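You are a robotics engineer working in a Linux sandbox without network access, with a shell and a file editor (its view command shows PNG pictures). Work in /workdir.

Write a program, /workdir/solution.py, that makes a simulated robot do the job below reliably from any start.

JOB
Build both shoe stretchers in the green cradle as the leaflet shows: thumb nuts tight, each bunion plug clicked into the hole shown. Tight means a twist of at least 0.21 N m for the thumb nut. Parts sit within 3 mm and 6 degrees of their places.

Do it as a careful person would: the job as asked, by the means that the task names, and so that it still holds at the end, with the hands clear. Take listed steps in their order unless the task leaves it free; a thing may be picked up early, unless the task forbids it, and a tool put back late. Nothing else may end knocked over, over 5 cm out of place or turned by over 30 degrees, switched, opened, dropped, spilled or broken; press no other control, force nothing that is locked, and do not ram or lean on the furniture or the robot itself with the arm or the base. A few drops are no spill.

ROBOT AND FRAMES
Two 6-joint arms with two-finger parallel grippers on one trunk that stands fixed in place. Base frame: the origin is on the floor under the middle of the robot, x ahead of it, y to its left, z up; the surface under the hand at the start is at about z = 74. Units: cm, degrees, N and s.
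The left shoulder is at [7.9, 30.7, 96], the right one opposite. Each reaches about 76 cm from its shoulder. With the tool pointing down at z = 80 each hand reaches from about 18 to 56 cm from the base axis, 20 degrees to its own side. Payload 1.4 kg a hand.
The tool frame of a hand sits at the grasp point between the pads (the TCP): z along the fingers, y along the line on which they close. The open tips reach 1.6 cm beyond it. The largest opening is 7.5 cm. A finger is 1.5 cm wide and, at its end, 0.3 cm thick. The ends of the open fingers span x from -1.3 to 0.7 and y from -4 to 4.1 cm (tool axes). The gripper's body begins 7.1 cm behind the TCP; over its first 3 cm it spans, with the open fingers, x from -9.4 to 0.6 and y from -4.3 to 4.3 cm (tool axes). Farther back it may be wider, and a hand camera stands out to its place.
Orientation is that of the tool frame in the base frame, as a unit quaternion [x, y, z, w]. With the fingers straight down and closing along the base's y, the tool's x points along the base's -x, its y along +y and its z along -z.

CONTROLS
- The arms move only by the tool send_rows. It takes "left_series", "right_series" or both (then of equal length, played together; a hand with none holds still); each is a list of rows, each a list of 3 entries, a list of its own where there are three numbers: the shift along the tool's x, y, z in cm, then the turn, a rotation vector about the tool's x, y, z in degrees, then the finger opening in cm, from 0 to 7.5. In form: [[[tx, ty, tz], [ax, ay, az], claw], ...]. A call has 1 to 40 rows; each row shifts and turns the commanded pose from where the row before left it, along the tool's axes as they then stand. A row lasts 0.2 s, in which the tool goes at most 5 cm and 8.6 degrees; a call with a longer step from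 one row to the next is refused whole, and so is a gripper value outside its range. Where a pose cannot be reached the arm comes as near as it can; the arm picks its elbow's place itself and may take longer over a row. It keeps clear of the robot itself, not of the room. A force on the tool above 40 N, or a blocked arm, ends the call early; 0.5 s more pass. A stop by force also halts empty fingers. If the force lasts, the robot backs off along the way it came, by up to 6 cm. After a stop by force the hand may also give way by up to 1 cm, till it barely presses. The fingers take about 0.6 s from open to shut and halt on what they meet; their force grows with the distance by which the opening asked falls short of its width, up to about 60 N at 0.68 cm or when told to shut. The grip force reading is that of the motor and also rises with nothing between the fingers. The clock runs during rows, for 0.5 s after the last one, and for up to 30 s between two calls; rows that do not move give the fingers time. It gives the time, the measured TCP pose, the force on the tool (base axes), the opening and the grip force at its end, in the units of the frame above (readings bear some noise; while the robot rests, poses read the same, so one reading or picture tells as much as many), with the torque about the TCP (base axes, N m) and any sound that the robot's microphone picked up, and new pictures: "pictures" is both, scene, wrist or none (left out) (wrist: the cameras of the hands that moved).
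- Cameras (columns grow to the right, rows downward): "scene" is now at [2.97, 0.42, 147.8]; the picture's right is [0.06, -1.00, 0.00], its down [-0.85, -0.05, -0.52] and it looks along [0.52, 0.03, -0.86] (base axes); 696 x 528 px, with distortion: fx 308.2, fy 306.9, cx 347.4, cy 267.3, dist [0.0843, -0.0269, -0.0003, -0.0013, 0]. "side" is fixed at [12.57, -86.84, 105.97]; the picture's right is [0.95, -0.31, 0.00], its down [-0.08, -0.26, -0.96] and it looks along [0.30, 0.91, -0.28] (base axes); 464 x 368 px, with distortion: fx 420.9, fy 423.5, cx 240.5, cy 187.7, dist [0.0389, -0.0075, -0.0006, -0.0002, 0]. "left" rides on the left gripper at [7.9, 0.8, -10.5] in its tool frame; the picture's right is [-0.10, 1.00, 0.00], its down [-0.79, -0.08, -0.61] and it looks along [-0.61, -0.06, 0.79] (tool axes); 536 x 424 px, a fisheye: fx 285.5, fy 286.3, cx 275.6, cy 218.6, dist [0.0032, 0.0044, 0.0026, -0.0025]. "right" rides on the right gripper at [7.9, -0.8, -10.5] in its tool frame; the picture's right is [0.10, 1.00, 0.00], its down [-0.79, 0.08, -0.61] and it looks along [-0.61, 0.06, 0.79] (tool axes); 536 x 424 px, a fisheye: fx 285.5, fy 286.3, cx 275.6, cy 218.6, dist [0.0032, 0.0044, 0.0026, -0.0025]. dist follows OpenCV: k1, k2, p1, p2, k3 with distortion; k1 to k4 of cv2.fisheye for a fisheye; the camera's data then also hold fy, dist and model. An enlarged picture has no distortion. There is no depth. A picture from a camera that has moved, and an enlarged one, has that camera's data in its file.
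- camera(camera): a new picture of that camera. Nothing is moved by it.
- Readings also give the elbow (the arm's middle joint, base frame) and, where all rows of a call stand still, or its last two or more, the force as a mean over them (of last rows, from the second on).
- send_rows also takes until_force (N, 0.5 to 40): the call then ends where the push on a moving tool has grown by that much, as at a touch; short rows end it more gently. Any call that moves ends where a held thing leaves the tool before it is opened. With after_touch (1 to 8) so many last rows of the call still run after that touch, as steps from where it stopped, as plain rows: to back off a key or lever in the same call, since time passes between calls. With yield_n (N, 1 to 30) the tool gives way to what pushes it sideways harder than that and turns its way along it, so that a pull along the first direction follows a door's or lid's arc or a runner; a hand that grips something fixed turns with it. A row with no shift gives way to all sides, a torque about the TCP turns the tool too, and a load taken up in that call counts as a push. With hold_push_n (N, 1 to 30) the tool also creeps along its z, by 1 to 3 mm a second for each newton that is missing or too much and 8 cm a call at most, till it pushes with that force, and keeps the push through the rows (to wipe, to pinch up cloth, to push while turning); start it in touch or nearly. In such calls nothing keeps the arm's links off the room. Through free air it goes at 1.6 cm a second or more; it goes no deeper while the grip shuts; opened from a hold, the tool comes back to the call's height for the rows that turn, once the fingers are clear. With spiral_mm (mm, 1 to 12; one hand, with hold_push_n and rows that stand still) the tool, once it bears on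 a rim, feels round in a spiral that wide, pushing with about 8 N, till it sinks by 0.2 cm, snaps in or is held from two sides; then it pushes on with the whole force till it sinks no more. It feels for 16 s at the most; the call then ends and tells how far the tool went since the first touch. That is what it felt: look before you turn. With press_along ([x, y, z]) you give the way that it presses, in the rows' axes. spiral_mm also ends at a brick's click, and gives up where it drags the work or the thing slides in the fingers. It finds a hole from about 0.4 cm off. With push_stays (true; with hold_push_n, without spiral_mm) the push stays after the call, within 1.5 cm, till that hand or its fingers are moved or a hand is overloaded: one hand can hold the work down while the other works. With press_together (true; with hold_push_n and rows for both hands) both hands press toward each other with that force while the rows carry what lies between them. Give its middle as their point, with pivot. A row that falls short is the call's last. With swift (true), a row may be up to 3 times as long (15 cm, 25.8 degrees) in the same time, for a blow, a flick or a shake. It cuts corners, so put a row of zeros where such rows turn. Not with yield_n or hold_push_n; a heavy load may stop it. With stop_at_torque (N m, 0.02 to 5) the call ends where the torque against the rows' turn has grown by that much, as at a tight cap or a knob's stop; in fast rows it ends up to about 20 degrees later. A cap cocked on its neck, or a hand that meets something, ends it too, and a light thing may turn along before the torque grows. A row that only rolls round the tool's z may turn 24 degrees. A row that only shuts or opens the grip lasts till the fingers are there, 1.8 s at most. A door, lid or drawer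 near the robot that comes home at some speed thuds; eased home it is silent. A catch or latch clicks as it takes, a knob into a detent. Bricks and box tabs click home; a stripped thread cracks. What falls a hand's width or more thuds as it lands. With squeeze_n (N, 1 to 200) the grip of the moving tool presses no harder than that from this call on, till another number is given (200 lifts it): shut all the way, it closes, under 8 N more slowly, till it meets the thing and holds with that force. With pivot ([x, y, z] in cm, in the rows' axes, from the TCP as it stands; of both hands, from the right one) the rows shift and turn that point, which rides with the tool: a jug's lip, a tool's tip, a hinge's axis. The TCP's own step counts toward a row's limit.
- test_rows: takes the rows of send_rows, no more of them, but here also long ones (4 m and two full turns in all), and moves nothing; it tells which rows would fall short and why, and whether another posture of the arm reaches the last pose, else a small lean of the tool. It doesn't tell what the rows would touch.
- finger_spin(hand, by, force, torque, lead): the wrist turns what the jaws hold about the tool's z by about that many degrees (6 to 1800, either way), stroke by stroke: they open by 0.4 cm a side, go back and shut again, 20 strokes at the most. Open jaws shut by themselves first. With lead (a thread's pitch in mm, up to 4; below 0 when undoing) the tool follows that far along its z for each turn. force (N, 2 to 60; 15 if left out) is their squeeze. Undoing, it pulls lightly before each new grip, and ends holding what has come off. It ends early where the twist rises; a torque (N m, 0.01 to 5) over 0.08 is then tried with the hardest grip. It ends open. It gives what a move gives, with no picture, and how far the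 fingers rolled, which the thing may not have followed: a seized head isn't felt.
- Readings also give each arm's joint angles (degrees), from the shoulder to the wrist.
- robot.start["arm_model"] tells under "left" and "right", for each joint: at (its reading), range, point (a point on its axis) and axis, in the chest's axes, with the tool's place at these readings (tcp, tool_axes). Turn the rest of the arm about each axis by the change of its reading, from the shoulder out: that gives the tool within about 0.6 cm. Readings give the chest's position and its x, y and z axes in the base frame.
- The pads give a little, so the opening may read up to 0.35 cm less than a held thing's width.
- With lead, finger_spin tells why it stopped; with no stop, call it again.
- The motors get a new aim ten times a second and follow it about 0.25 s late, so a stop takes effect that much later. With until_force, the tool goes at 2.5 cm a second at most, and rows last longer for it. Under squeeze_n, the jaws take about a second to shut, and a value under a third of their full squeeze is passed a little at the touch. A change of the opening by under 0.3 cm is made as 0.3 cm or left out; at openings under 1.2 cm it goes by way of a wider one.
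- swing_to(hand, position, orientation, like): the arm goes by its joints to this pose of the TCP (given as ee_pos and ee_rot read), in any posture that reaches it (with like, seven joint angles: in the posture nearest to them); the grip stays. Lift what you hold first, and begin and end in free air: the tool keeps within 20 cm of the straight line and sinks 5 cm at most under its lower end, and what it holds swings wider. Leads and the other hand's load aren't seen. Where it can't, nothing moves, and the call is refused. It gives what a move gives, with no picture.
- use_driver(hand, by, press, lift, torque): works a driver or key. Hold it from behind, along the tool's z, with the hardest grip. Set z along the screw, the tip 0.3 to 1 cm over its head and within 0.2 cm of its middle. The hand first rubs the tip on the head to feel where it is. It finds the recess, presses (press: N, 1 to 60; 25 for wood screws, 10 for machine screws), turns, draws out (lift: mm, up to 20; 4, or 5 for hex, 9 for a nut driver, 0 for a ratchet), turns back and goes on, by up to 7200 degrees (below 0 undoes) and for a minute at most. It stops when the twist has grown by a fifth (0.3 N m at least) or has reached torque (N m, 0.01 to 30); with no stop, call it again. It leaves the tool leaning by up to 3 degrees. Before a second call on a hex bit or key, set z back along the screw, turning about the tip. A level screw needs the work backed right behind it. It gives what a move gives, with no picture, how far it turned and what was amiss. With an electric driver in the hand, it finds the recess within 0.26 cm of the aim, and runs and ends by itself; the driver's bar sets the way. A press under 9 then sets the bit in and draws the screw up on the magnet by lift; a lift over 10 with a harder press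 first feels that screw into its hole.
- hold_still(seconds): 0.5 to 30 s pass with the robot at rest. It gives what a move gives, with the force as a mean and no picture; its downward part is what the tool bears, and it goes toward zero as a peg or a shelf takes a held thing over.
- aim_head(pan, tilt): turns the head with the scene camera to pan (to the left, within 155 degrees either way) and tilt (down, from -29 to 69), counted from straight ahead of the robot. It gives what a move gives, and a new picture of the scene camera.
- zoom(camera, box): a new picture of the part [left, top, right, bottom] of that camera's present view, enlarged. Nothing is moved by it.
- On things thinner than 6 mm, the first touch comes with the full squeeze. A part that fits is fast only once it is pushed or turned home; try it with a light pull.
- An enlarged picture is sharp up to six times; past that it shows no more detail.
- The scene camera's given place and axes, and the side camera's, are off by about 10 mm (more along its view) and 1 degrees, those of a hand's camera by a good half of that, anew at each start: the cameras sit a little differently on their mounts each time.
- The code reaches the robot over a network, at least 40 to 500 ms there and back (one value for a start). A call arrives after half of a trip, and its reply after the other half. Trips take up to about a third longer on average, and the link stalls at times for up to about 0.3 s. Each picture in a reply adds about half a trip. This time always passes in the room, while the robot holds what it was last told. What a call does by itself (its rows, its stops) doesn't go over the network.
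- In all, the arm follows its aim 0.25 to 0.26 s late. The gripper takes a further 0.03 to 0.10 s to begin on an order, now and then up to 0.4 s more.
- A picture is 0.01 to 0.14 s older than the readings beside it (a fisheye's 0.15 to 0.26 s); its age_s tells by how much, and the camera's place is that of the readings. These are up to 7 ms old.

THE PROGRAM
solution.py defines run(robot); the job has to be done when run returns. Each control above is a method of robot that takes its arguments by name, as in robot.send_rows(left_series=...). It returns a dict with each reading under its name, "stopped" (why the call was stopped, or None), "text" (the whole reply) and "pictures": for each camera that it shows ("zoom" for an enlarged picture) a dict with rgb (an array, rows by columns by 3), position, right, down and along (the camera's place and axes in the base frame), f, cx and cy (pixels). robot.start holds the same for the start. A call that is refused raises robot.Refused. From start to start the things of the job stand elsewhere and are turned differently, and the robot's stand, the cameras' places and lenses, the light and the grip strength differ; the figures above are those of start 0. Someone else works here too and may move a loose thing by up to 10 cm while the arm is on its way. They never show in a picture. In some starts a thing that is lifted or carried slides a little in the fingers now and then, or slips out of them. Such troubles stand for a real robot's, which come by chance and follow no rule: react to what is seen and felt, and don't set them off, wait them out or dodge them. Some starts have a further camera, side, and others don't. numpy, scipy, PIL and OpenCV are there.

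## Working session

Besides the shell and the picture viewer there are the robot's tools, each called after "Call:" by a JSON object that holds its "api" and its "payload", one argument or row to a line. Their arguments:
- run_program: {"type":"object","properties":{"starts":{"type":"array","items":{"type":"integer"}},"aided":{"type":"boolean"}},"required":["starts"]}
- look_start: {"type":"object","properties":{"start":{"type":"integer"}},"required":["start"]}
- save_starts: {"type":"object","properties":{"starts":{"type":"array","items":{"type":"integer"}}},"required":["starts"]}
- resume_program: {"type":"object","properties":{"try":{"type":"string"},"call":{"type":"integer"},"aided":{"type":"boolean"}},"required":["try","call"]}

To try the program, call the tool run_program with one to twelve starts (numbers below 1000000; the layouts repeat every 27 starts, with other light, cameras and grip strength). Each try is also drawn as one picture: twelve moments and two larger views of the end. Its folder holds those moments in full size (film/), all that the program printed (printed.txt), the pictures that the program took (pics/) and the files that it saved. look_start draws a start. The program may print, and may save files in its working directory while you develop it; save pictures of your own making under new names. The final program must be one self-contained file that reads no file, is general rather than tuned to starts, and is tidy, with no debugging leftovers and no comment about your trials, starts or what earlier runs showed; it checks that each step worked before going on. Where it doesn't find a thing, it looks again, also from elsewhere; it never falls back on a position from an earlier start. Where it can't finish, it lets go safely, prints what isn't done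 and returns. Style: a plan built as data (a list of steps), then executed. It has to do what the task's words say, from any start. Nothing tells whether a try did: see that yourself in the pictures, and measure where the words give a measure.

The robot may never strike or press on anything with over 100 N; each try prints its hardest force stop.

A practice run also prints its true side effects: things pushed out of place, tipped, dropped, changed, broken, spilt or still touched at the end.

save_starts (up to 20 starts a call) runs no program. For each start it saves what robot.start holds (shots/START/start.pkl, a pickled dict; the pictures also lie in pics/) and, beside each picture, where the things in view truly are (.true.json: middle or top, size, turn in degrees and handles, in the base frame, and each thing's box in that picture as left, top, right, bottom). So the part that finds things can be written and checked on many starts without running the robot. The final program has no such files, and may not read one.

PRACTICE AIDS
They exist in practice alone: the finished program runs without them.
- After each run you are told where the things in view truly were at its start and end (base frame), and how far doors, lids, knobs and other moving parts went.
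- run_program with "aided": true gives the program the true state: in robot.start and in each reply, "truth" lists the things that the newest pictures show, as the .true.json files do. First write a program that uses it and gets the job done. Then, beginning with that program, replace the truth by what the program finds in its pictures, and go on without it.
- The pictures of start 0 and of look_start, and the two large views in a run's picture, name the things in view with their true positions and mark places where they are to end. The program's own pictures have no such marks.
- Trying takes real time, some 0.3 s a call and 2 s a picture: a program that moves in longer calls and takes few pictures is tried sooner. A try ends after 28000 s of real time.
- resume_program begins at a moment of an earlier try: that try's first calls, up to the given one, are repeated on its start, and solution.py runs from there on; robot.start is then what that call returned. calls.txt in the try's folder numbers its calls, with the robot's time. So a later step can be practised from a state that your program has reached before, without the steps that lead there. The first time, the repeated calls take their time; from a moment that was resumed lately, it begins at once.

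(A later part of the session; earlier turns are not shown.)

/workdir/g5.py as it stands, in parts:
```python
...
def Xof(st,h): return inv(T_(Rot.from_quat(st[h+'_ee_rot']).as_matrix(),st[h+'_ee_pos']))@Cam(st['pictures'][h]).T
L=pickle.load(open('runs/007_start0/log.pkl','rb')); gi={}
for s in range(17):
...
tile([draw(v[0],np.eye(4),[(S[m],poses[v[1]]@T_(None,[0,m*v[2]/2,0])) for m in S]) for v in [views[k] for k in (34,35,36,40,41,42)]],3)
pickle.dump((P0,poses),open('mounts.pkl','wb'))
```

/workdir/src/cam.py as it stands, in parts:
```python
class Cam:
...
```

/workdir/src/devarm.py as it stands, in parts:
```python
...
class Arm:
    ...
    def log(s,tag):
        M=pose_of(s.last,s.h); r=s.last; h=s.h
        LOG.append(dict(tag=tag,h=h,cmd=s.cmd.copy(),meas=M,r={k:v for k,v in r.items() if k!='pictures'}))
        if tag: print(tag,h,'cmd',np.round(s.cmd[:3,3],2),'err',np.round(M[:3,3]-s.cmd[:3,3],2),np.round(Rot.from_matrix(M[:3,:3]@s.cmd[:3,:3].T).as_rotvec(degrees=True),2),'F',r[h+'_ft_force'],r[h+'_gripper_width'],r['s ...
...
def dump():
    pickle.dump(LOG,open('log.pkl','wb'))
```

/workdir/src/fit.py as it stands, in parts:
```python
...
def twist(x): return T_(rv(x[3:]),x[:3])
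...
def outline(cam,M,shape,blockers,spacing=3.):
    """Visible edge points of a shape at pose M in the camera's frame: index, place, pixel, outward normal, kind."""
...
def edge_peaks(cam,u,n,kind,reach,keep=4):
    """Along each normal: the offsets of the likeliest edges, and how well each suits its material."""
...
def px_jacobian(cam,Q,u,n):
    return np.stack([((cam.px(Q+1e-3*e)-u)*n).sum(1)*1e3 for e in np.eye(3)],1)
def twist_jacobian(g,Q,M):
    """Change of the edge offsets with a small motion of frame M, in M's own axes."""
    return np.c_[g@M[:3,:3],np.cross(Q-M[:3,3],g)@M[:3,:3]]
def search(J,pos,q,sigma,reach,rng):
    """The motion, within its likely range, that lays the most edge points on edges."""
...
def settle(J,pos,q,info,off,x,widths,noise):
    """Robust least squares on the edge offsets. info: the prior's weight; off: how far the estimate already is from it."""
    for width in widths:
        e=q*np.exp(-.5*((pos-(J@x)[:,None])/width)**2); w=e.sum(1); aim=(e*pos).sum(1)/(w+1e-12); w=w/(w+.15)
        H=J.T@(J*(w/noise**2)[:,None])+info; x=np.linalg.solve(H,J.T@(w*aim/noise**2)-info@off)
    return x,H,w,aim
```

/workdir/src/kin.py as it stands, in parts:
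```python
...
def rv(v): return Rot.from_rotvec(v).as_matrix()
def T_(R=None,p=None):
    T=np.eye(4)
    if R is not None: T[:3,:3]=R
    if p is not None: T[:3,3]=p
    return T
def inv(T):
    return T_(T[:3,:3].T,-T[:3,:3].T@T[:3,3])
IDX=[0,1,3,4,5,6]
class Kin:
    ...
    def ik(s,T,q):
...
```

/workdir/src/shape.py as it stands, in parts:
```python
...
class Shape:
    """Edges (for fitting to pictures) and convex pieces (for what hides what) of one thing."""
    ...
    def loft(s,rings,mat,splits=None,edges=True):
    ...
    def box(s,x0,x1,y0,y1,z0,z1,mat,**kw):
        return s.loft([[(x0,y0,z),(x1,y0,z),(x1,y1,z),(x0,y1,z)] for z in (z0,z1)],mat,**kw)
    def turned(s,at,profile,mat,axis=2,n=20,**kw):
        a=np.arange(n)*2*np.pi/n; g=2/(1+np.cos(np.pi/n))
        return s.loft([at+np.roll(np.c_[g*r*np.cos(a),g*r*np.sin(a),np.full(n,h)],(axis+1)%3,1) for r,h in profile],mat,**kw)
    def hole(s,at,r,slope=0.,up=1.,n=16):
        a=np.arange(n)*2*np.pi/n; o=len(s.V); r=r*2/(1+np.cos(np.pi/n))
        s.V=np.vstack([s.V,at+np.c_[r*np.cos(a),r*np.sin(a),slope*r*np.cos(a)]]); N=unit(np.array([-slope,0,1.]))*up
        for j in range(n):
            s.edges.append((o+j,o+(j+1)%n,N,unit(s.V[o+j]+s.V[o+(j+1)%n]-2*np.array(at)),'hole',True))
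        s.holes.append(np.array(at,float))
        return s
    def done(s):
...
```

View /workdir/viz/m.png

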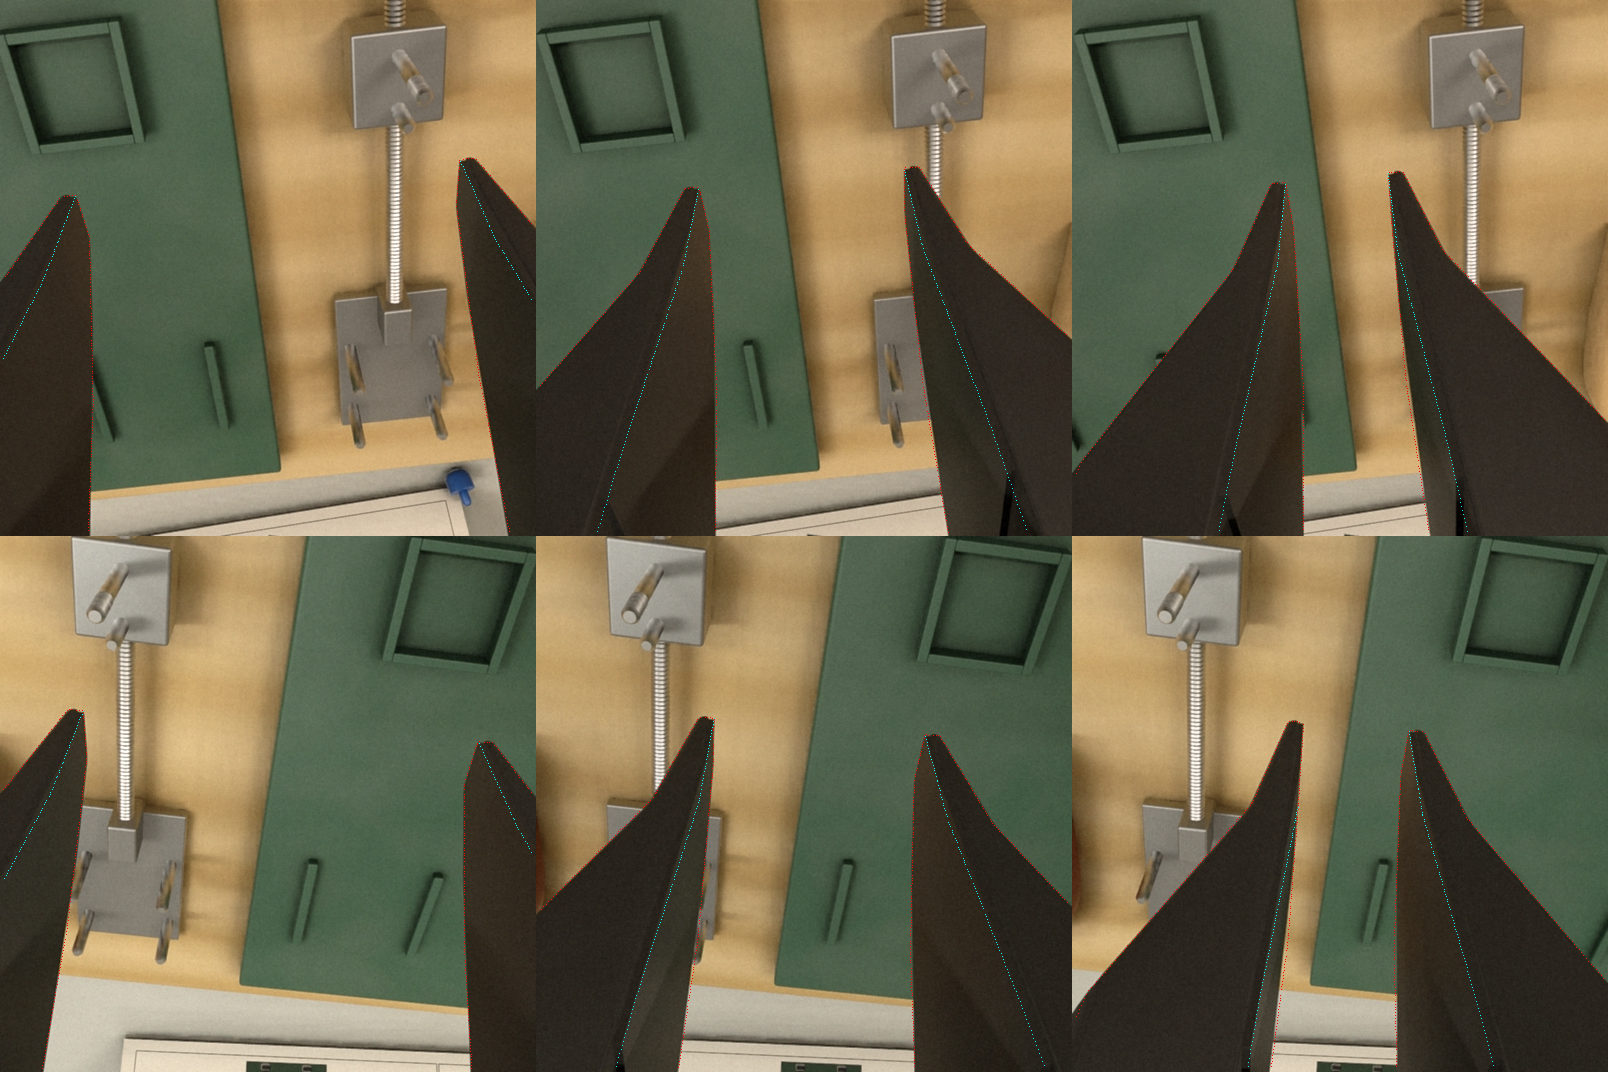

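```bash
cd /workdir; cat > src/parts.py <<'EOF'
DECK=1.36; TABLE=-0.87; LANE=6.2
TOE_HOLES=[(-5.04,3.6),(-2.44,3.1),(0.16,2.68),(1.86,2.68),(3.56,2.68)]
def bench_shape():
    s=Shape(.1).box(-15.4,15.4,-11.93,11.93,0,DECK-.02,'green').box(-17.86,17.84,-43.85,43.85,TABLE+.05,0,'board')
    for k in (1,-1):
        y=k*LANE
        for m in (1,-1):
            s.box(5.03,11.,*sorted([y+m*2.9,y+m*3.32]),DECK-.02,DECK+.48,'rail')
            s.box(-10.81,-6.09,*sorted([y+m*1.91,y+m*2.27]),DECK-.02,DECK+.55,'rail')
            s.box(*sorted([-8.45+m*2.,-8.45+m*2.36]),y-1.91,y+1.91,DECK-.02,DECK+.55,'rail')
        s.box(-11.45,11.45,k*40.46-1.4,k*40.46+1.4,0,1.31,'rack')
        for x in (-8.98,-2.99,3.01,9.01): s.hole([x,k*40.46,1.31],.33)
    return s.done()
def spindle_shape():
    s=Shape(.05).box(3.06,11.95,-2.77,2.77,0,.52,'metal').box(2.65,4.7,-.62,.62,0,2.28,'metal').box(-10.27,-6.63,-1.75,1.75,0,2.1,'metal')
    for x,y,z0,z1 in [(6.2,2.12,.5,3.81),(6.2,-2.12,.5,3.81),(10.5,2.12,.5,3.39),(10.5,-2.12,.5,3.39),(-9.4,0,2.1,6.35),(-7.3,0,2.1,3.93)]:
        s.turned([x,y,0],[(.29,z0),(.29,z1-.15),(.2,z1)],'pin')
    s.turned([0,0,1.36],[(.33,-13.),(.33,2.65)],'rod',axis=0)
    return s.turned([0,0,1.36],[(.78,-14.98),(1.24,-14.7),(1.24,-13.31),(.78,-13.02)],'black',axis=0).done()
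def toe_shape(side,wood):
    rings=[]
    for x,w,z in [(-6.65,1.36,3.6),(-3.65,1.56,3.6),(-1.43,1.77,2.68),(1.5,1.77,2.68),(3.5,1.6,2.68),(5.,1.08,2.68),(6.,.36,2.25),(6.65,-.91,1.83)]:
        f=.5 if x>6.5 else .88
        rings.append([(x,-1.8,0),(x,w,0)]+[(x,w-f+f*np.cos(a),z-f+f*np.sin(a)) for a in np.linspace(0,np.pi/2,5)]+[(x,-1.8,z)])
    s=Shape(.05).loft(np.array(rings)*[1,side,1],wood,splits=[2])
    for i,(x,z) in enumerate(TOE_HOLES): s.hole([x,-.48*side,z],.32,slope=-.414*(i==1))
    return s.done()
def heel_shape(wood):
    f=.52; rings=[]
    for d,z in [(0,0)]+[(f-f*np.cos(a),2.8-f+f*np.sin(a)) for a in np.linspace(0,np.pi/2,4)]:
        rings.append([(3.21,d-2.7,z)]+[(-.49-(2.6-d)*np.cos(a),(2.69-d)*np.sin(a),z) for a in np.linspace(-np.pi/2,np.pi/2,17)]+[(3.21,2.7-d,z)])
    return Shape(.05).loft(rings,wood).hole([0,0,2.8],.34).hole([2.1,0,2.8],.34).done()
def nut_shape():
    return Shape(.05).turned([0,0,0],[(1.4,-.9),(1.4,.9)],'brass',n=32).hole([0,0,.9],.3).hole([0,0,-.9],.3,up=-1.).done()
def plug_shape(r,mat):
    s=Shape(.04).turned([0,0,0],[(r,0),(r,.7),(.78*r,1.15),(.3*r,1.38)],mat,n=28)
    return s.turned([0,0,0],[(.17,-.8),(.26,-.65),(.26,0)],mat,n=14).done()
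def finger_shape(side):
    rings=[[(x0,y0,z),(x1,y0,z),(x1,y1,z),(x0,y1,z)] for z,x0,x1,y0,y1 in
           [(1.6,-.22,.6,.03,.23),(1.5,-.34,.7,0,.29),(-1.05,-2.5,.7,0,.73),(-4.8,-5.68,.7,.3,2.28),(-6.5,-8.,.7,.4,2.45)]]
    return Shape(.05).loft(np.array(rings)*[1,side,1],'finger',splits=[2]).done()
def palm_shape():
    return Shape(.5).box(-9.4,.8,-5.2,5.2,-10.,-6.3,'finger').done()
EOF
cat > dev.py <<'EOF'
import sys,os,json,pickle,glob,cv2,time,numpy as np
for f in ('kin','cam','shape','fit','parts'): exec(open(f'/workdir/src/{f}.py').read())
np.set_printoptions(precision=2,suppress=True,linewidth=200)
def loadpic(f):
    p=json.load(open(f[:-4]+'.json')); p['rgb']=cv2.imread(f)[...,::-1].copy(); return p
def draw(cam,Tc,objs,sc=1):
    im=cv2.resize(cam.rgb[...,::-1],None,fx=sc,fy=sc,interpolation=cv2.INTER_CUBIC)
    B=[(sh,inv(Tc)@T,-.02) for sh,T in objs]
    for sh,M,_ in B:
        i,Q,u,n,kind=outline(cam,M,sh,B,3./sc)
        for p,s in zip(np.round((u+.5)*sc-.5).astype(int),kind): im[p[1],p[0]]=(0,0,255) if s!='crease' else (255,255,0)
    return im
def tile(ims,cols,out='viz/m.png'):
    h=max(i.shape[0] for i in ims); w=max(i.shape[1] for i in ims); M=np.zeros(((len(ims)+cols-1)//cols*h,cols*w,3),np.uint8)
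    for k,i in enumerate(ims): M[k//cols*h:k//cols*h+i.shape[0],k%cols*w:k%cols*w+i.shape[1]]=i
    cv2.imwrite(out,M)
yaw=lambda a,x,y,z=0:T_(rv([0,0,np.radians(a)]),[x,y,z])
pose_of=lambda r,h:T_(Rot.from_quat(r[h+'_ee_rot']).as_matrix(),r[h+'_ee_pos'])
EOF
cat > a2.py <<'EOF'
from dev import *
L=pickle.load(open('runs/007_start0/log.pkl','rb')); P0,poses=pickle.load(open('mounts.pkl','rb')); O=np.array([50.53,4.5,74.9])
sp=spindle_shape(); things=[(bench_shape(),np.eye(4)),(sp,yaw(0,1,18.5)),(sp,yaw(0,1,-18.5)),(toe_shape(1,'beech'),yaw(0,7.6,34.34)),(toe_shape(-1,'beech'),yaw(0,7.6,26.6)),(toe_shape(1,'cedar'),yaw(0,7.6,-26.6)),(toe_shape(-1,'cedar'),yaw(0,7.6,-34.34))]
fg={m:finger_shape(m) for m in (1,-1)}; palm=palm_shape(); rng=np.random.default_rng(0); out=[]; ims=[]
for k,e in enumerate(L):
    if e['tag'] not in('v','loc') or 'pic' not in e: continue
    h=e['h']; G=poses[h=='right']; cam=Cam(e['pic']); Tc=cam.T.copy(); Tc[:3,3]-=O; sig=np.r_[[.8]*3,[.05]*3]
    for it,reach in enumerate((40,15,6,4,4)):
        B=[(sh,inv(Tc)@T,-.02) for sh,T in things]; Js=[];ps=[];qs=[]
        for sh,M,_ in B:
            idx,Q,u,n,kind=outline(cam,M,sh,B+[(fg[m],G@T_(None,[0,m*3.75,0]),.15) for m in fg]+[(palm,G,.1)],4.)
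            if len(idx)<3: continue
            pos,q=edge_peaks(cam,u,n,kind,reach); Js.append(-twist_jacobian(px_jacobian(cam,Q,u,n),Q,np.eye(4))); ps.append(pos); qs.append(q)
        J,pos,q=map(np.vstack,(Js,ps,qs))
        x=search(J,pos,q,sig/(1+2*it),reach,rng) if it<2 else np.zeros(6)
        x,H,w,aim=settle(J,pos,q,np.diag(sig**-2.),np.zeros(6),x,[3,2,2,1.5,1.2,1.] if it<3 else [1.]*4,2.); Tc=Tc@twist(x)
    out.append(dict(h=h,tag=e['tag'],read=cam.T,true=T_(None,O)@Tc,H=H,w=w.mean(),n=len(w),r=e['r'],cmd=L[k-1]['cmd'],G=G))
pickle.dump(out,open('a2.pkl','wb')); print(np.array([o['w'] for o in out]))
EOF
python3 a2.py; cat > a3.py <<'EOF'
from dev import *
from scipy.optimize import least_squares
A=pickle.load(open('a2.pkl','rb')); st=pickle.load(open('shots/0/start.pkl','rb'))
for h in ('left','right'):
    K=Kin(st['arm_model'][h],np.array(st['chest position'])); D=[o for o in A if o['h']==h]; X=inv(pose_of(st,h))@Cam(st['pictures'][h]).T
    for o in D:
        o['R']=o['read']@inv(X); o['T']=o['true']@o['G']; q=np.radians(np.array(o['r'][h+'_joint angles'])[IDX]); o['q']=K.ik(o['R'],q)[0]; o['dq']=K.ik(o['T'],q)[0]-o['q']; o['lag']=K.ik(o['cmd'],q)[0]-o['q']
    for o in sorted(D[:32:2],key=lambda o:o['q'][0])+D[32:]:
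        print(np.degrees(o['q']).round(0),'e',o['T'][:3,3]-o['R'][:3,3],'dq',np.degrees(o['dq']),'lag',np.degrees(o['lag']).round(1))
EOF
python3 a3.py
```

```text
[0.69 0.65 0.64 0.66 0.67 0.65 0.64 0.6  0.71 0.63 0.65 0.69 0.66 0.65 0.66 0.64 0.67 0.69 0.68 0.67 0.69 0.65 0.69 0.67 0.67 0.67 0.64 0.72 0.69 0.6  0.65 0.65 0.65 0.66 0.66 0.66 0.65 0.66 0.66
 0.73 0.66 0.71 0.69 0.64 0.69 0.68 0.65 0.69 0.66 0.69 0.71 0.67 0.71 0.68 0.65 0.68 0.7  0.7  0.77 0.65 0.65 0.65 0.74 0.7  0.62 0.7  0.68 0.72 0.64 0.72 0.72 0.67 0.66 0.66 0.66 0.67 0.67 0.67]
[-20.  35.  88.  71.  91.   1.] e [ 0.42 -0.36  0.28] dq [ 0.43  4.16 -5.84  5.57 -0.54  1.18] lag [ 0.1  0.8 -0.2  0.2 -0.6 -0.3]
[-19.  17. 109.  37.  96.  20.] e [ 0.03 -0.73 -0.39] dq [ 0.85  3.48 -4.15  5.07 -0.3   1.1 ] lag [-0.5  0.4 -0.3  0.3  0.2  0.5]
[-18.  48.  62.  72.  89.  23.] e [ 0.05 -0.24  0.05] dq [ 0.2   4.98 -8.19  7.13 -0.25  0.37] lag [ 0.3  0.5 -0.4  0.3 -0.4  0.4]
[-17.  25.  93.  50.  92.  10.] e [ 0.02 -0.63 -0.34] dq [ 0.67  3.9  -4.95  5.47 -0.32  0.94] lag [-0.5  0.5  0.1  0.1  0.3  0.7]
[10. 38. 81. 68. 87. 25.] e [0.31 0.35 0.19] dq [-0.38  4.34 -6.66  6.15  0.56  0.01] lag [-0.5  0.7 -0.7  0.4 -0.6 -0.1]
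[ 11.  17. 108.  26.  77. -21.] e [ 0.13  0.51 -0.91] dq [-0.53  3.94 -4.56  5.1   0.47 -0.12] lag [ 0.1 -0.7  0.2 -0.2  0.1  0.3]
[ 14.   3. 121.  28.  98.  16.] e [ 0.06  0.61 -0.89] dq [-0.94  4.06 -3.57  4.01  0.01 -0.5 ] lag [ 0.5 -0.6  0.5 -0.4  1.   0.8]
[ 22.   6. 117.  42.  89.  -4.] e [ 0.17  0.68 -0.6 ] dq [-0.91  4.18 -3.58  3.89  0.63 -0.37] lag [-0.3 -0.4 -0.7  0.5 -0.3 -0.3]
[ 22.  20. 104.  21.  94.   5.] e [ 0.18  0.67 -1.13] dq [-0.79  4.04 -4.85  5.62 -0.03 -1.01] lag [-0.4 -0.5  0.1 -0.2  0.5  0.6]
[ 23.   9. 120.  42.  86. -21.] e [ 0.36  0.89 -0.44] dq [-1.41  4.33 -3.92  4.03  0.69 -0.77] lag [ 0.6 -0.5  0.3 -0.5 -0.1 -0. ]
[ 24.  33.  84.  31.  80. -16.] e [ 0.34  1.   -1.06] dq [-0.99  4.33 -6.17  6.68  0.51 -0.55] lag [ 0.1  0.8 -0.9  0.5 -0.3 -0.4]
[ 30.  19. 105.  49.  91.   9.] e [ 0.5   0.96 -0.41] dq [-1.29  4.12 -4.33  4.51  0.99 -0.85] lag [-0.5 -0.8  0.5  0.1 -0.3 -0.3]
[30. 31. 92. 63. 90.  5.] e [0.61 1.13 0.  ] dq [-1.51  3.81 -4.79  5.04  1.44 -0.2 ] lag [ 0.2  0.9 -0.8  0.2 -0.4  0. ]
[35. 45. 61. 56. 95. 16.] e [ 0.5   1.38 -0.77] dq [-1.46  4.85 -7.25  6.77  0.27 -1.3 ] lag [ 0.2  1.3 -1.4  0.8  0.2  0.4]
[37. 31. 85. 38. 87. -7.] e [ 0.42  1.5  -1.04] dq [-1.53  3.62 -4.4   5.66  0.48 -1.09] lag [ 0.1  0.9 -1.1  0.1 -0.2 -0.3]
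[47. 25. 98. 25. 98. 13.] e [ 0.8   1.6  -1.28] dq [-1.87  3.28 -3.4   4.82  0.34 -1.31] lag [ 0.3  0.9 -1.1 -0.1 -0.3 -0.5]
[16. 30. 90. 40. 96. 15.] e [-0.02  0.62 -0.56] dq [-0.61  3.81 -5.28  5.83  0.33 -0.36] lag [-0.5  0.9  0.4 -0.4 -0.5 -0.3]
[16. 32. 90. 40. 96. 15.] e [ 0.05  0.78 -0.65] dq [-0.85  4.08 -5.49  5.86  0.31 -0.43] lag [-0.1 -1.   0.5 -0.5 -0.3  0.3]
[16. 30. 91. 39. 96. 15.] e [-0.11  0.72 -0.63] dq [-0.71  3.73 -4.99  5.77  0.32 -0.34] lag [-0.2  1.1 -0.6  0.4 -0.3  0. ]
[16. 30. 91. 39. 95. 14.] e [ 0.07  0.96 -0.57] dq [-1.11  3.77 -5.16  5.68  0.26 -0.43] lag [ 0.2  1.  -0.6  0.3  0.1  0.5]
[16. 31. 90. 40. 96. 15.] e [-0.03  0.49 -0.6 ] dq [-0.45  3.88 -5.31  5.77  0.32 -0.34] lag [-0.5  0.   0.6 -0.3 -0.2 -0.2]
[16. 31. 90. 40. 96. 15.] e [-0.01  0.57 -0.59] dq [-0.57  3.88 -5.31  5.75  0.3  -0.34] lag [-0.3  0.1  0.3 -0.2 -0.2 -0.1]
[16. 31. 91. 39. 96. 15.] e [-0.05  0.56 -0.61] dq [-0.54  3.89 -5.23  5.77  0.32 -0.31] lag [-0.2 -0.1 -1.   0.4 -0.2  0. ]
[-6. 27. 98. 72. 85. 16.] e [ 0.37 -0.11 -0.2 ] dq [ 0.77  2.01 -2.2   1.21  1.02 -1.93] lag [-0.2 -0.4  0.4  0.2 -0.2  0.2]
[ -3.  31.  84.  40.  84. -12.] e [-0.2   0.35 -0.22] dq [ 1.08  1.02 -1.46  2.06  1.58 -0.99] lag [-0.1  0.5 -0.6 -0.7 -0.1  0.3]
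[  2.  54.  50.  54.  83. -16.] e [-0.14  0.04 -0.16] dq [ 0.64  1.14 -1.98  1.93  1.7  -0.8 ] lag [ 0.2  1.1 -1.3  0.7  0.  -0.5]
[ 2. 33. 79. 58. 91.  6.] e [-0.04  0.07 -0.13] dq [ 0.73  1.49 -2.02  2.01  1.24 -1.23] lag [ 0.   1.  -1.2  0.5 -0.1 -0.4]
[  3.  39.  73.  78.  94. -24.] e [ 0.24  0.43 -0.01] dq [ 1.24  1.24 -1.66  1.2   1.02 -0.95] lag [ 0.1  0.3  0.1 -0.2  0.4  0.3]
[ 7. 32. 87. 66. 89. 11.] e [ 0.28  0.04 -0.1 ] dq [ 0.89  1.92 -2.54  1.8   1.36 -1.6 ] lag [-0.  -0.7  0.3 -0.2  0.3  0.5]
[  7.  13. 117.  22. 107.  28.] e [-0.07 -0.2  -0.05] dq [ 0.41  1.28 -1.92  2.45  1.31 -1.3 ] lag [ 0.1  0.3 -0.3 -0.8  0.5  0.6]
[  7.  37.  83.  28.  79. -17.] e [-0.28  0.21 -0.34] dq [ 1.02  1.07 -1.73  2.51  2.17 -0.43] lag [-0.1  0.2  0.9 -1.2 -0.3  0. ]
[17. 26. 98. 44. 92.  9.] e [ 0.06 -0.15 -0.14] dq [ 0.57  1.69 -2.22  2.29  1.63 -0.84] lag [ 0.4 -0.8  0.5 -0.4  0.5 -0.1]
[20. 36. 92. 71. 83. 19.] e [ 0.6  -0.01 -0.14] dq [ 0.7   2.1  -3.    1.66  1.69 -1.26] lag [ 0.  -0.5  0.5 -0.5  0.4 -0. ]
[24. 37. 75. 65. 90. 13.] e [ 0.08 -0.03 -0.15] dq [ 0.78  1.7  -2.31  1.94  1.68 -1.5 ] lag [-0.1  0.4 -0.3 -0.1  0.5  0.4]
[28. 26. 95. 31. 99. 17.] e [-0.09 -0.38 -0.39] dq [ 0.41  1.25 -1.34  1.93  1.81 -1.19] lag [ 0.5  0.7 -0.7 -0.4  0.2 -0.1]
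[ 32.   5. 121.  31.  99.  23.] e [ 0.35 -0.35 -0.19] dq [ 0.15  1.89 -1.95  1.78  1.58 -1.58] lag [ 0.6 -0.9  1.  -0.8  0.9 -0.6]
[ 34.  24.  98.  40.  84. -18.] e [ 0.26 -0.24 -0.18] dq [ 0.54  1.42 -1.84  1.86  2.15 -1.38] lag [ 0.4 -1.   1.2 -1.  -0.1  0.3]
[41. 45. 62. 73. 90.  6.] e [ 0.32 -0.27 -0.26] dq [ 0.38  1.99 -2.65  2.03  2.08 -1.19] lag [ 0.4  0.7 -0.4  0.1 -0.1 -0.5]
[ 54.  49.  61.  52.  80. -28.] e [ 0.22 -0.58 -0.59] dq [ 0.22  1.12 -0.94  1.56  2.06 -1.72] lag [0.3 0.3 0.1 0.2 0.4 0.4]
[27. 38. 77. 46. 99. 26.] e [ 0.05 -0.28 -0.15] dq [ 0.37  1.49 -2.29  2.3   1.59 -1.6 ] lag [ 0.   0.7  0.5 -0.6  0.4 -0. ]
[27. 40. 77. 46. 99. 25.] e [ 0.04 -0.37 -0.37] dq [ 0.28  1.73 -2.2   2.17  1.58 -1.6 ] lag [ 0.3 -1.4  0.9 -0.7  0.4  0. ]
[27. 37. 79. 45. 99. 26.] e [-0.01 -0.13 -0.22] dq [ 0.57  1.5  -2.14  2.11  1.6  -1.58] lag [-0.3  1.  -0.8  0.5  0.2 -0.5]
[27. 40. 77. 46. 99. 26.] e [-0.05 -0.11 -0.3 ] dq [ 0.63  1.6  -2.13  2.08  1.64 -1.56] lag [-0.3 -1.1  1.1 -0.6 -0.  -0.6]
[27. 38. 78. 46. 99. 25.] e [ 0.02 -0.46 -0.32] dq [ 0.2   1.49 -1.91  2.08  1.64 -1.61] lag [ 0.4  0.4 -0.3  0.   0.2  0.1]
[27. 38. 77. 46. 99. 25.] e [ 0.04 -0.34 -0.23] dq [ 0.31  1.49 -2.12  2.16  1.63 -1.56] lag [ 0.2  0.4  1.  -0.6  0.2  0. ]
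[27. 39. 78. 46. 99. 26.] e [ 0.04 -0.34 -0.32] dq [ 0.31  1.64 -2.15  2.14  1.61 -1.6 ] lag [ 0.2 -0.3 -0.7  0.1  0.2 -0. ]
```

```bash
cd /workdir && ls && ls src runs && cat src/kin.py src/cam.py src/shape.py
```

```text
G.json
T0.pkl
Ts.pkl
a1.py
a2.pkl
a2.py
a3.py
c1.py
dev.py
ex.py
exp1.py
exp2.py
exp3.py
g1.py
g2.py
g3.py
g4.py
g5.py
geo.py
lst.py
mont.py
mounts.pkl
pics
runs
shots
solution.py
src
start0
t1.py
things.pkl
viz
runs:
002_start0
004_start0
005_start3
006_start3
007_start0

src:
cam.py
devarm.py
fit.py
kin.py
parts.py
shape.py
import numpy as np
from scipy.spatial.transform import Rotation as Rot
def rv(v): return Rot.from_rotvec(v).as_matrix()
def T_(R=None,p=None):
    T=np.eye(4)
    if R is not None: T[:3,:3]=R
    if p is not None: T[:3,3]=p
    return T
def inv(T):
    return T_(T[:3,:3].T,-T[:3,:3].T@T[:3,3])
IDX=[0,1,3,4,5,6]
class Kin:
    def __init__(s,m,chest):
        s.q0=np.radians(np.array(m['at'])[IDX]); s.lim=np.radians(np.array(m['range'])[IDX])
        s.p=np.array(m['point'])[IDX]+chest; a=np.array(m['axis'])[IDX]; s.a=a/np.linalg.norm(a,axis=1)[:,None]
        U,_,V=np.linalg.svd(np.array(m['tool_axes']).T); s.T0=T_(U@V,np.array(m['tcp'])+chest)
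    def fk(s,q,jac=False):
        T=np.eye(4); P=[];A=[]
        for i in range(6):
            P.append(T[:3,:3]@s.p[i]+T[:3,3]); A.append(T[:3,:3]@s.a[i])
            R=rv(s.a[i]*(q[i]-s.q0[i])); T=T@T_(R,s.p[i]-R@s.p[i])
        T=T@s.T0
        if not jac: return T
        P=np.array(P);A=np.array(A)
        return T,np.vstack([np.cross(A,T[:3,3]-P).T,A.T]),P
    def ik(s,T,q):
        q=np.array(q,float)
        for it in range(60):
            F,J,_=s.fk(q,True)
            e=np.r_[T[:3,3]-F[:3,3],20*Rot.from_matrix(T[:3,:3]@F[:3,:3].T).as_rotvec()]
            if np.linalg.norm(e)<1e-3: break
            J[3:]*=20
            dq=np.linalg.solve(J.T@J+0.5*np.eye(6),J.T@e); dq*=min(1,0.4/np.abs(dq).max())
            q=np.clip(q+dq,s.lim[:,0],s.lim[:,1])
        return q,np.linalg.norm(e)
DOWN=np.diag([-1.,1,-1])
def toolR(yaw,tilt,side=0):
    return rv([0,0,np.radians(yaw)])@rv([0,-np.radians(tilt),0])@rv([np.radians(side),0,0])@DOWN
class Cam:
    def __init__(s,p):
        U,_,V=np.linalg.svd(np.array([p['right'],p['down'],p['along']],float).T)
        s.T=T_(U@V,p['position']); s.f=np.array([p['f'],p.get('fy',p['f'])]); s.c=np.array([p['cx'],p['cy']])
        s.model=p.get('model'); s.dist=np.array(p.get('dist',[0,0,0,0,0]),float); s.rgb=p.get('rgb')
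    def px(s,P):
        if s.model=='fisheye':
            r=np.hypot(P[...,0],P[...,1])+1e-9; t=np.arctan2(r,P[...,2]); k=s.dist; t2=t*t
            xy=P[...,:2]*(t*(1+t2*(k[0]+t2*(k[1]+t2*(k[2]+t2*k[3]))))/r)[...,None]
        else:
            xy=P[...,:2]/P[...,2:]
            if s.model=='radial':
                k1,k2,p1,p2,k3=s.dist; x,y=xy[...,0],xy[...,1]; r2=x*x+y*y; g=1+r2*(k1+r2*(k2+r2*k3))
                xy=np.stack([x*g+2*p1*x*y+p2*(r2+2*x*x),y*g+p1*(r2+2*y*y)+2*p2*x*y],-1)
        return xy*s.f+s.c
    def proj(s,P,T=None):
        T=s.T if T is None else T
        return s.px((np.asarray(P,float)-T[:3,3])@T[:3,:3])
    def ray(s,uv):
        m=(np.asarray(uv,float)-s.c)/s.f
        if s.model=='fisheye':
            d=np.linalg.norm(m,axis=-1,keepdims=True)+1e-9; t=d.copy(); k=s.dist
            for i in range(5): t2=t*t; t=d/(1+t2*(k[0]+t2*(k[1]+t2*(k[2]+t2*k[3]))))
            return np.concatenate([m/d*np.sin(t),np.cos(t)],-1)
        x=np.concatenate([m,np.ones_like(m[...,:1])],-1)
        if s.model=='radial':
            for i in range(8): x[...,:2]+=m-(s.px(x)-s.c)/s.f
        return x/np.linalg.norm(x,axis=-1,keepdims=True)
    def onz(s,uv,z,T=None):
        T=s.T if T is None else T
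        d=s.ray(uv)@T[:3,:3].T
        return T[:3,3]+d*((z-T[2,3])/d[...,2:])
from scipy.spatial import ConvexHull
import cv2
def unit(v): return v/(np.linalg.norm(v,axis=-1,keepdims=True)+1e-12)
class Shape:
    """Edges (for fitting to pictures) and convex pieces (for what hides what) of one thing."""
    def __init__(s,step=0.1):
        s.V=np.zeros((0,3)); s.edges=[]; s.pieces=[]; s.step=step; s.holes=[]
    def loft(s,rings,mat,splits=None,edges=True):
        G=np.array(rings,float); k,n,_=G.shape; o=len(s.V); s.V=np.vstack([s.V,G.reshape(-1,3)])
        H=np.roll(G,-1,1); N=unit(np.cross(H[1:]-G[:-1],G[1:]-H[:-1]))
        mid=(G[1:]+G[:-1]).mean(1,keepdims=True)/2
        if (N*((G[1:]+G[:-1])/2-mid)).sum()<0: N=-N
        caps=[unit(np.cross(G[i],H[i]).sum(0)) for i in (0,-1)]
        caps=[c*np.sign(c@(G[i].mean(0)-G.mean((0,1)))) for c,i in zip(caps,(0,-1))]
        for i in range(k if edges else 0):
            for j in range(n):
                s.edges.append((o+i*n+j,o+i*n+(j+1)%n,N[i-1,j] if i else caps[0],N[i,j] if i<k-1 else caps[1],mat,False))
                if i<k-1: s.edges.append((o+i*n+j,o+i*n+n+j,N[i,j-1],N[i,j],mat,False))
        cut=[0]+list(splits or [])+[k-1]
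        s.pieces+=[G[a:b+1].reshape(-1,3) for a,b in zip(cut,cut[1:])]
        return s
    def box(s,x0,x1,y0,y1,z0,z1,mat,**kw):
        return s.loft([[(x0,y0,z),(x1,y0,z),(x1,y1,z),(x0,y1,z)] for z in (z0,z1)],mat,**kw)
    def turned(s,at,profile,mat,axis=2,n=20,**kw):
        a=np.arange(n)*2*np.pi/n; g=2/(1+np.cos(np.pi/n))
        return s.loft([at+np.roll(np.c_[g*r*np.cos(a),g*r*np.sin(a),np.full(n,h)],(axis+1)%3,1) for r,h in profile],mat,**kw)
    def hole(s,at,r,slope=0.,up=1.,n=16):
        a=np.arange(n)*2*np.pi/n; o=len(s.V); r=r*2/(1+np.cos(np.pi/n))
        s.V=np.vstack([s.V,at+np.c_[r*np.cos(a),r*np.sin(a),slope*r*np.cos(a)]]); N=unit(np.array([-slope,0,1.]))*up
        for j in range(n):
            s.edges.append((o+j,o+(j+1)%n,N,unit(s.V[o+j]+s.V[o+(j+1)%n]-2*np.array(at)),'hole',True))
        s.holes.append(np.array(at,float))
        return s
    def done(s):
        a,b,n1,n2,mat,hole=map(np.array,zip(*s.edges)); L=np.linalg.norm(s.V[a]-s.V[b],axis=1)
        keep=((n1*n2).sum(1)<0.99999)&(L>1e-6); cnt=np.where(keep,np.maximum(1,np.round(L/s.step)),0).astype(int)
        e=np.repeat(np.arange(len(a)),cnt); s.frac=((np.arange(len(e))-np.repeat(np.cumsum(cnt)-cnt,cnt)+.5)/cnt[e])[:,None]
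        s.a,s.b,s.n1,s.n2,s.mat,s.is_hole=a[e],b[e],n1[e],n2[e],mat[e],hole[e]
        s.P=s.V[s.a]*(1-s.frac)+s.V[s.b]*s.frac; s.t=(s.V[s.b]-s.V[s.a])/cnt[e][:,None]
        s.sharp=(s.n1*s.n2).sum(1)<0.5
        s.solids=[]
        for V in s.pieces:
            eq=ConvexHull(V).equations; eq=eq[np.unique(np.round(eq,3),axis=0,return_index=True)[1]]
            c=(V.max(0)+V.min(0))/2; s.solids.append((eq,c,np.linalg.norm(V-c,axis=1).max()))
        return s
    def hides(s,eye,P,grow):
        """Which of the points P have this thing between them and the eye (all in its own frame)."""
        out=np.zeros(len(P),bool); D=P-eye; L2=(D*D).sum(1)
        for eq,c,r in s.solids:
            t=np.clip(D@(c-eye)/L2,0,1)
            i=np.flatnonzero((((eye+t[:,None]*D-c)**2).sum(1)<(r+grow+.05)**2)&~out)
            if len(i):
                h=eq[:,:3]@eye+eq[:,3]-grow; d=D[i]@eq[:,:3].T; d[np.abs(d)<1e-9]=1e-9; t=-h/d
                out[i]=np.where(d<0,t,0).max(1).clip(0)<np.where(d>0,t,1).min(1).clip(None,1)
        return out
```

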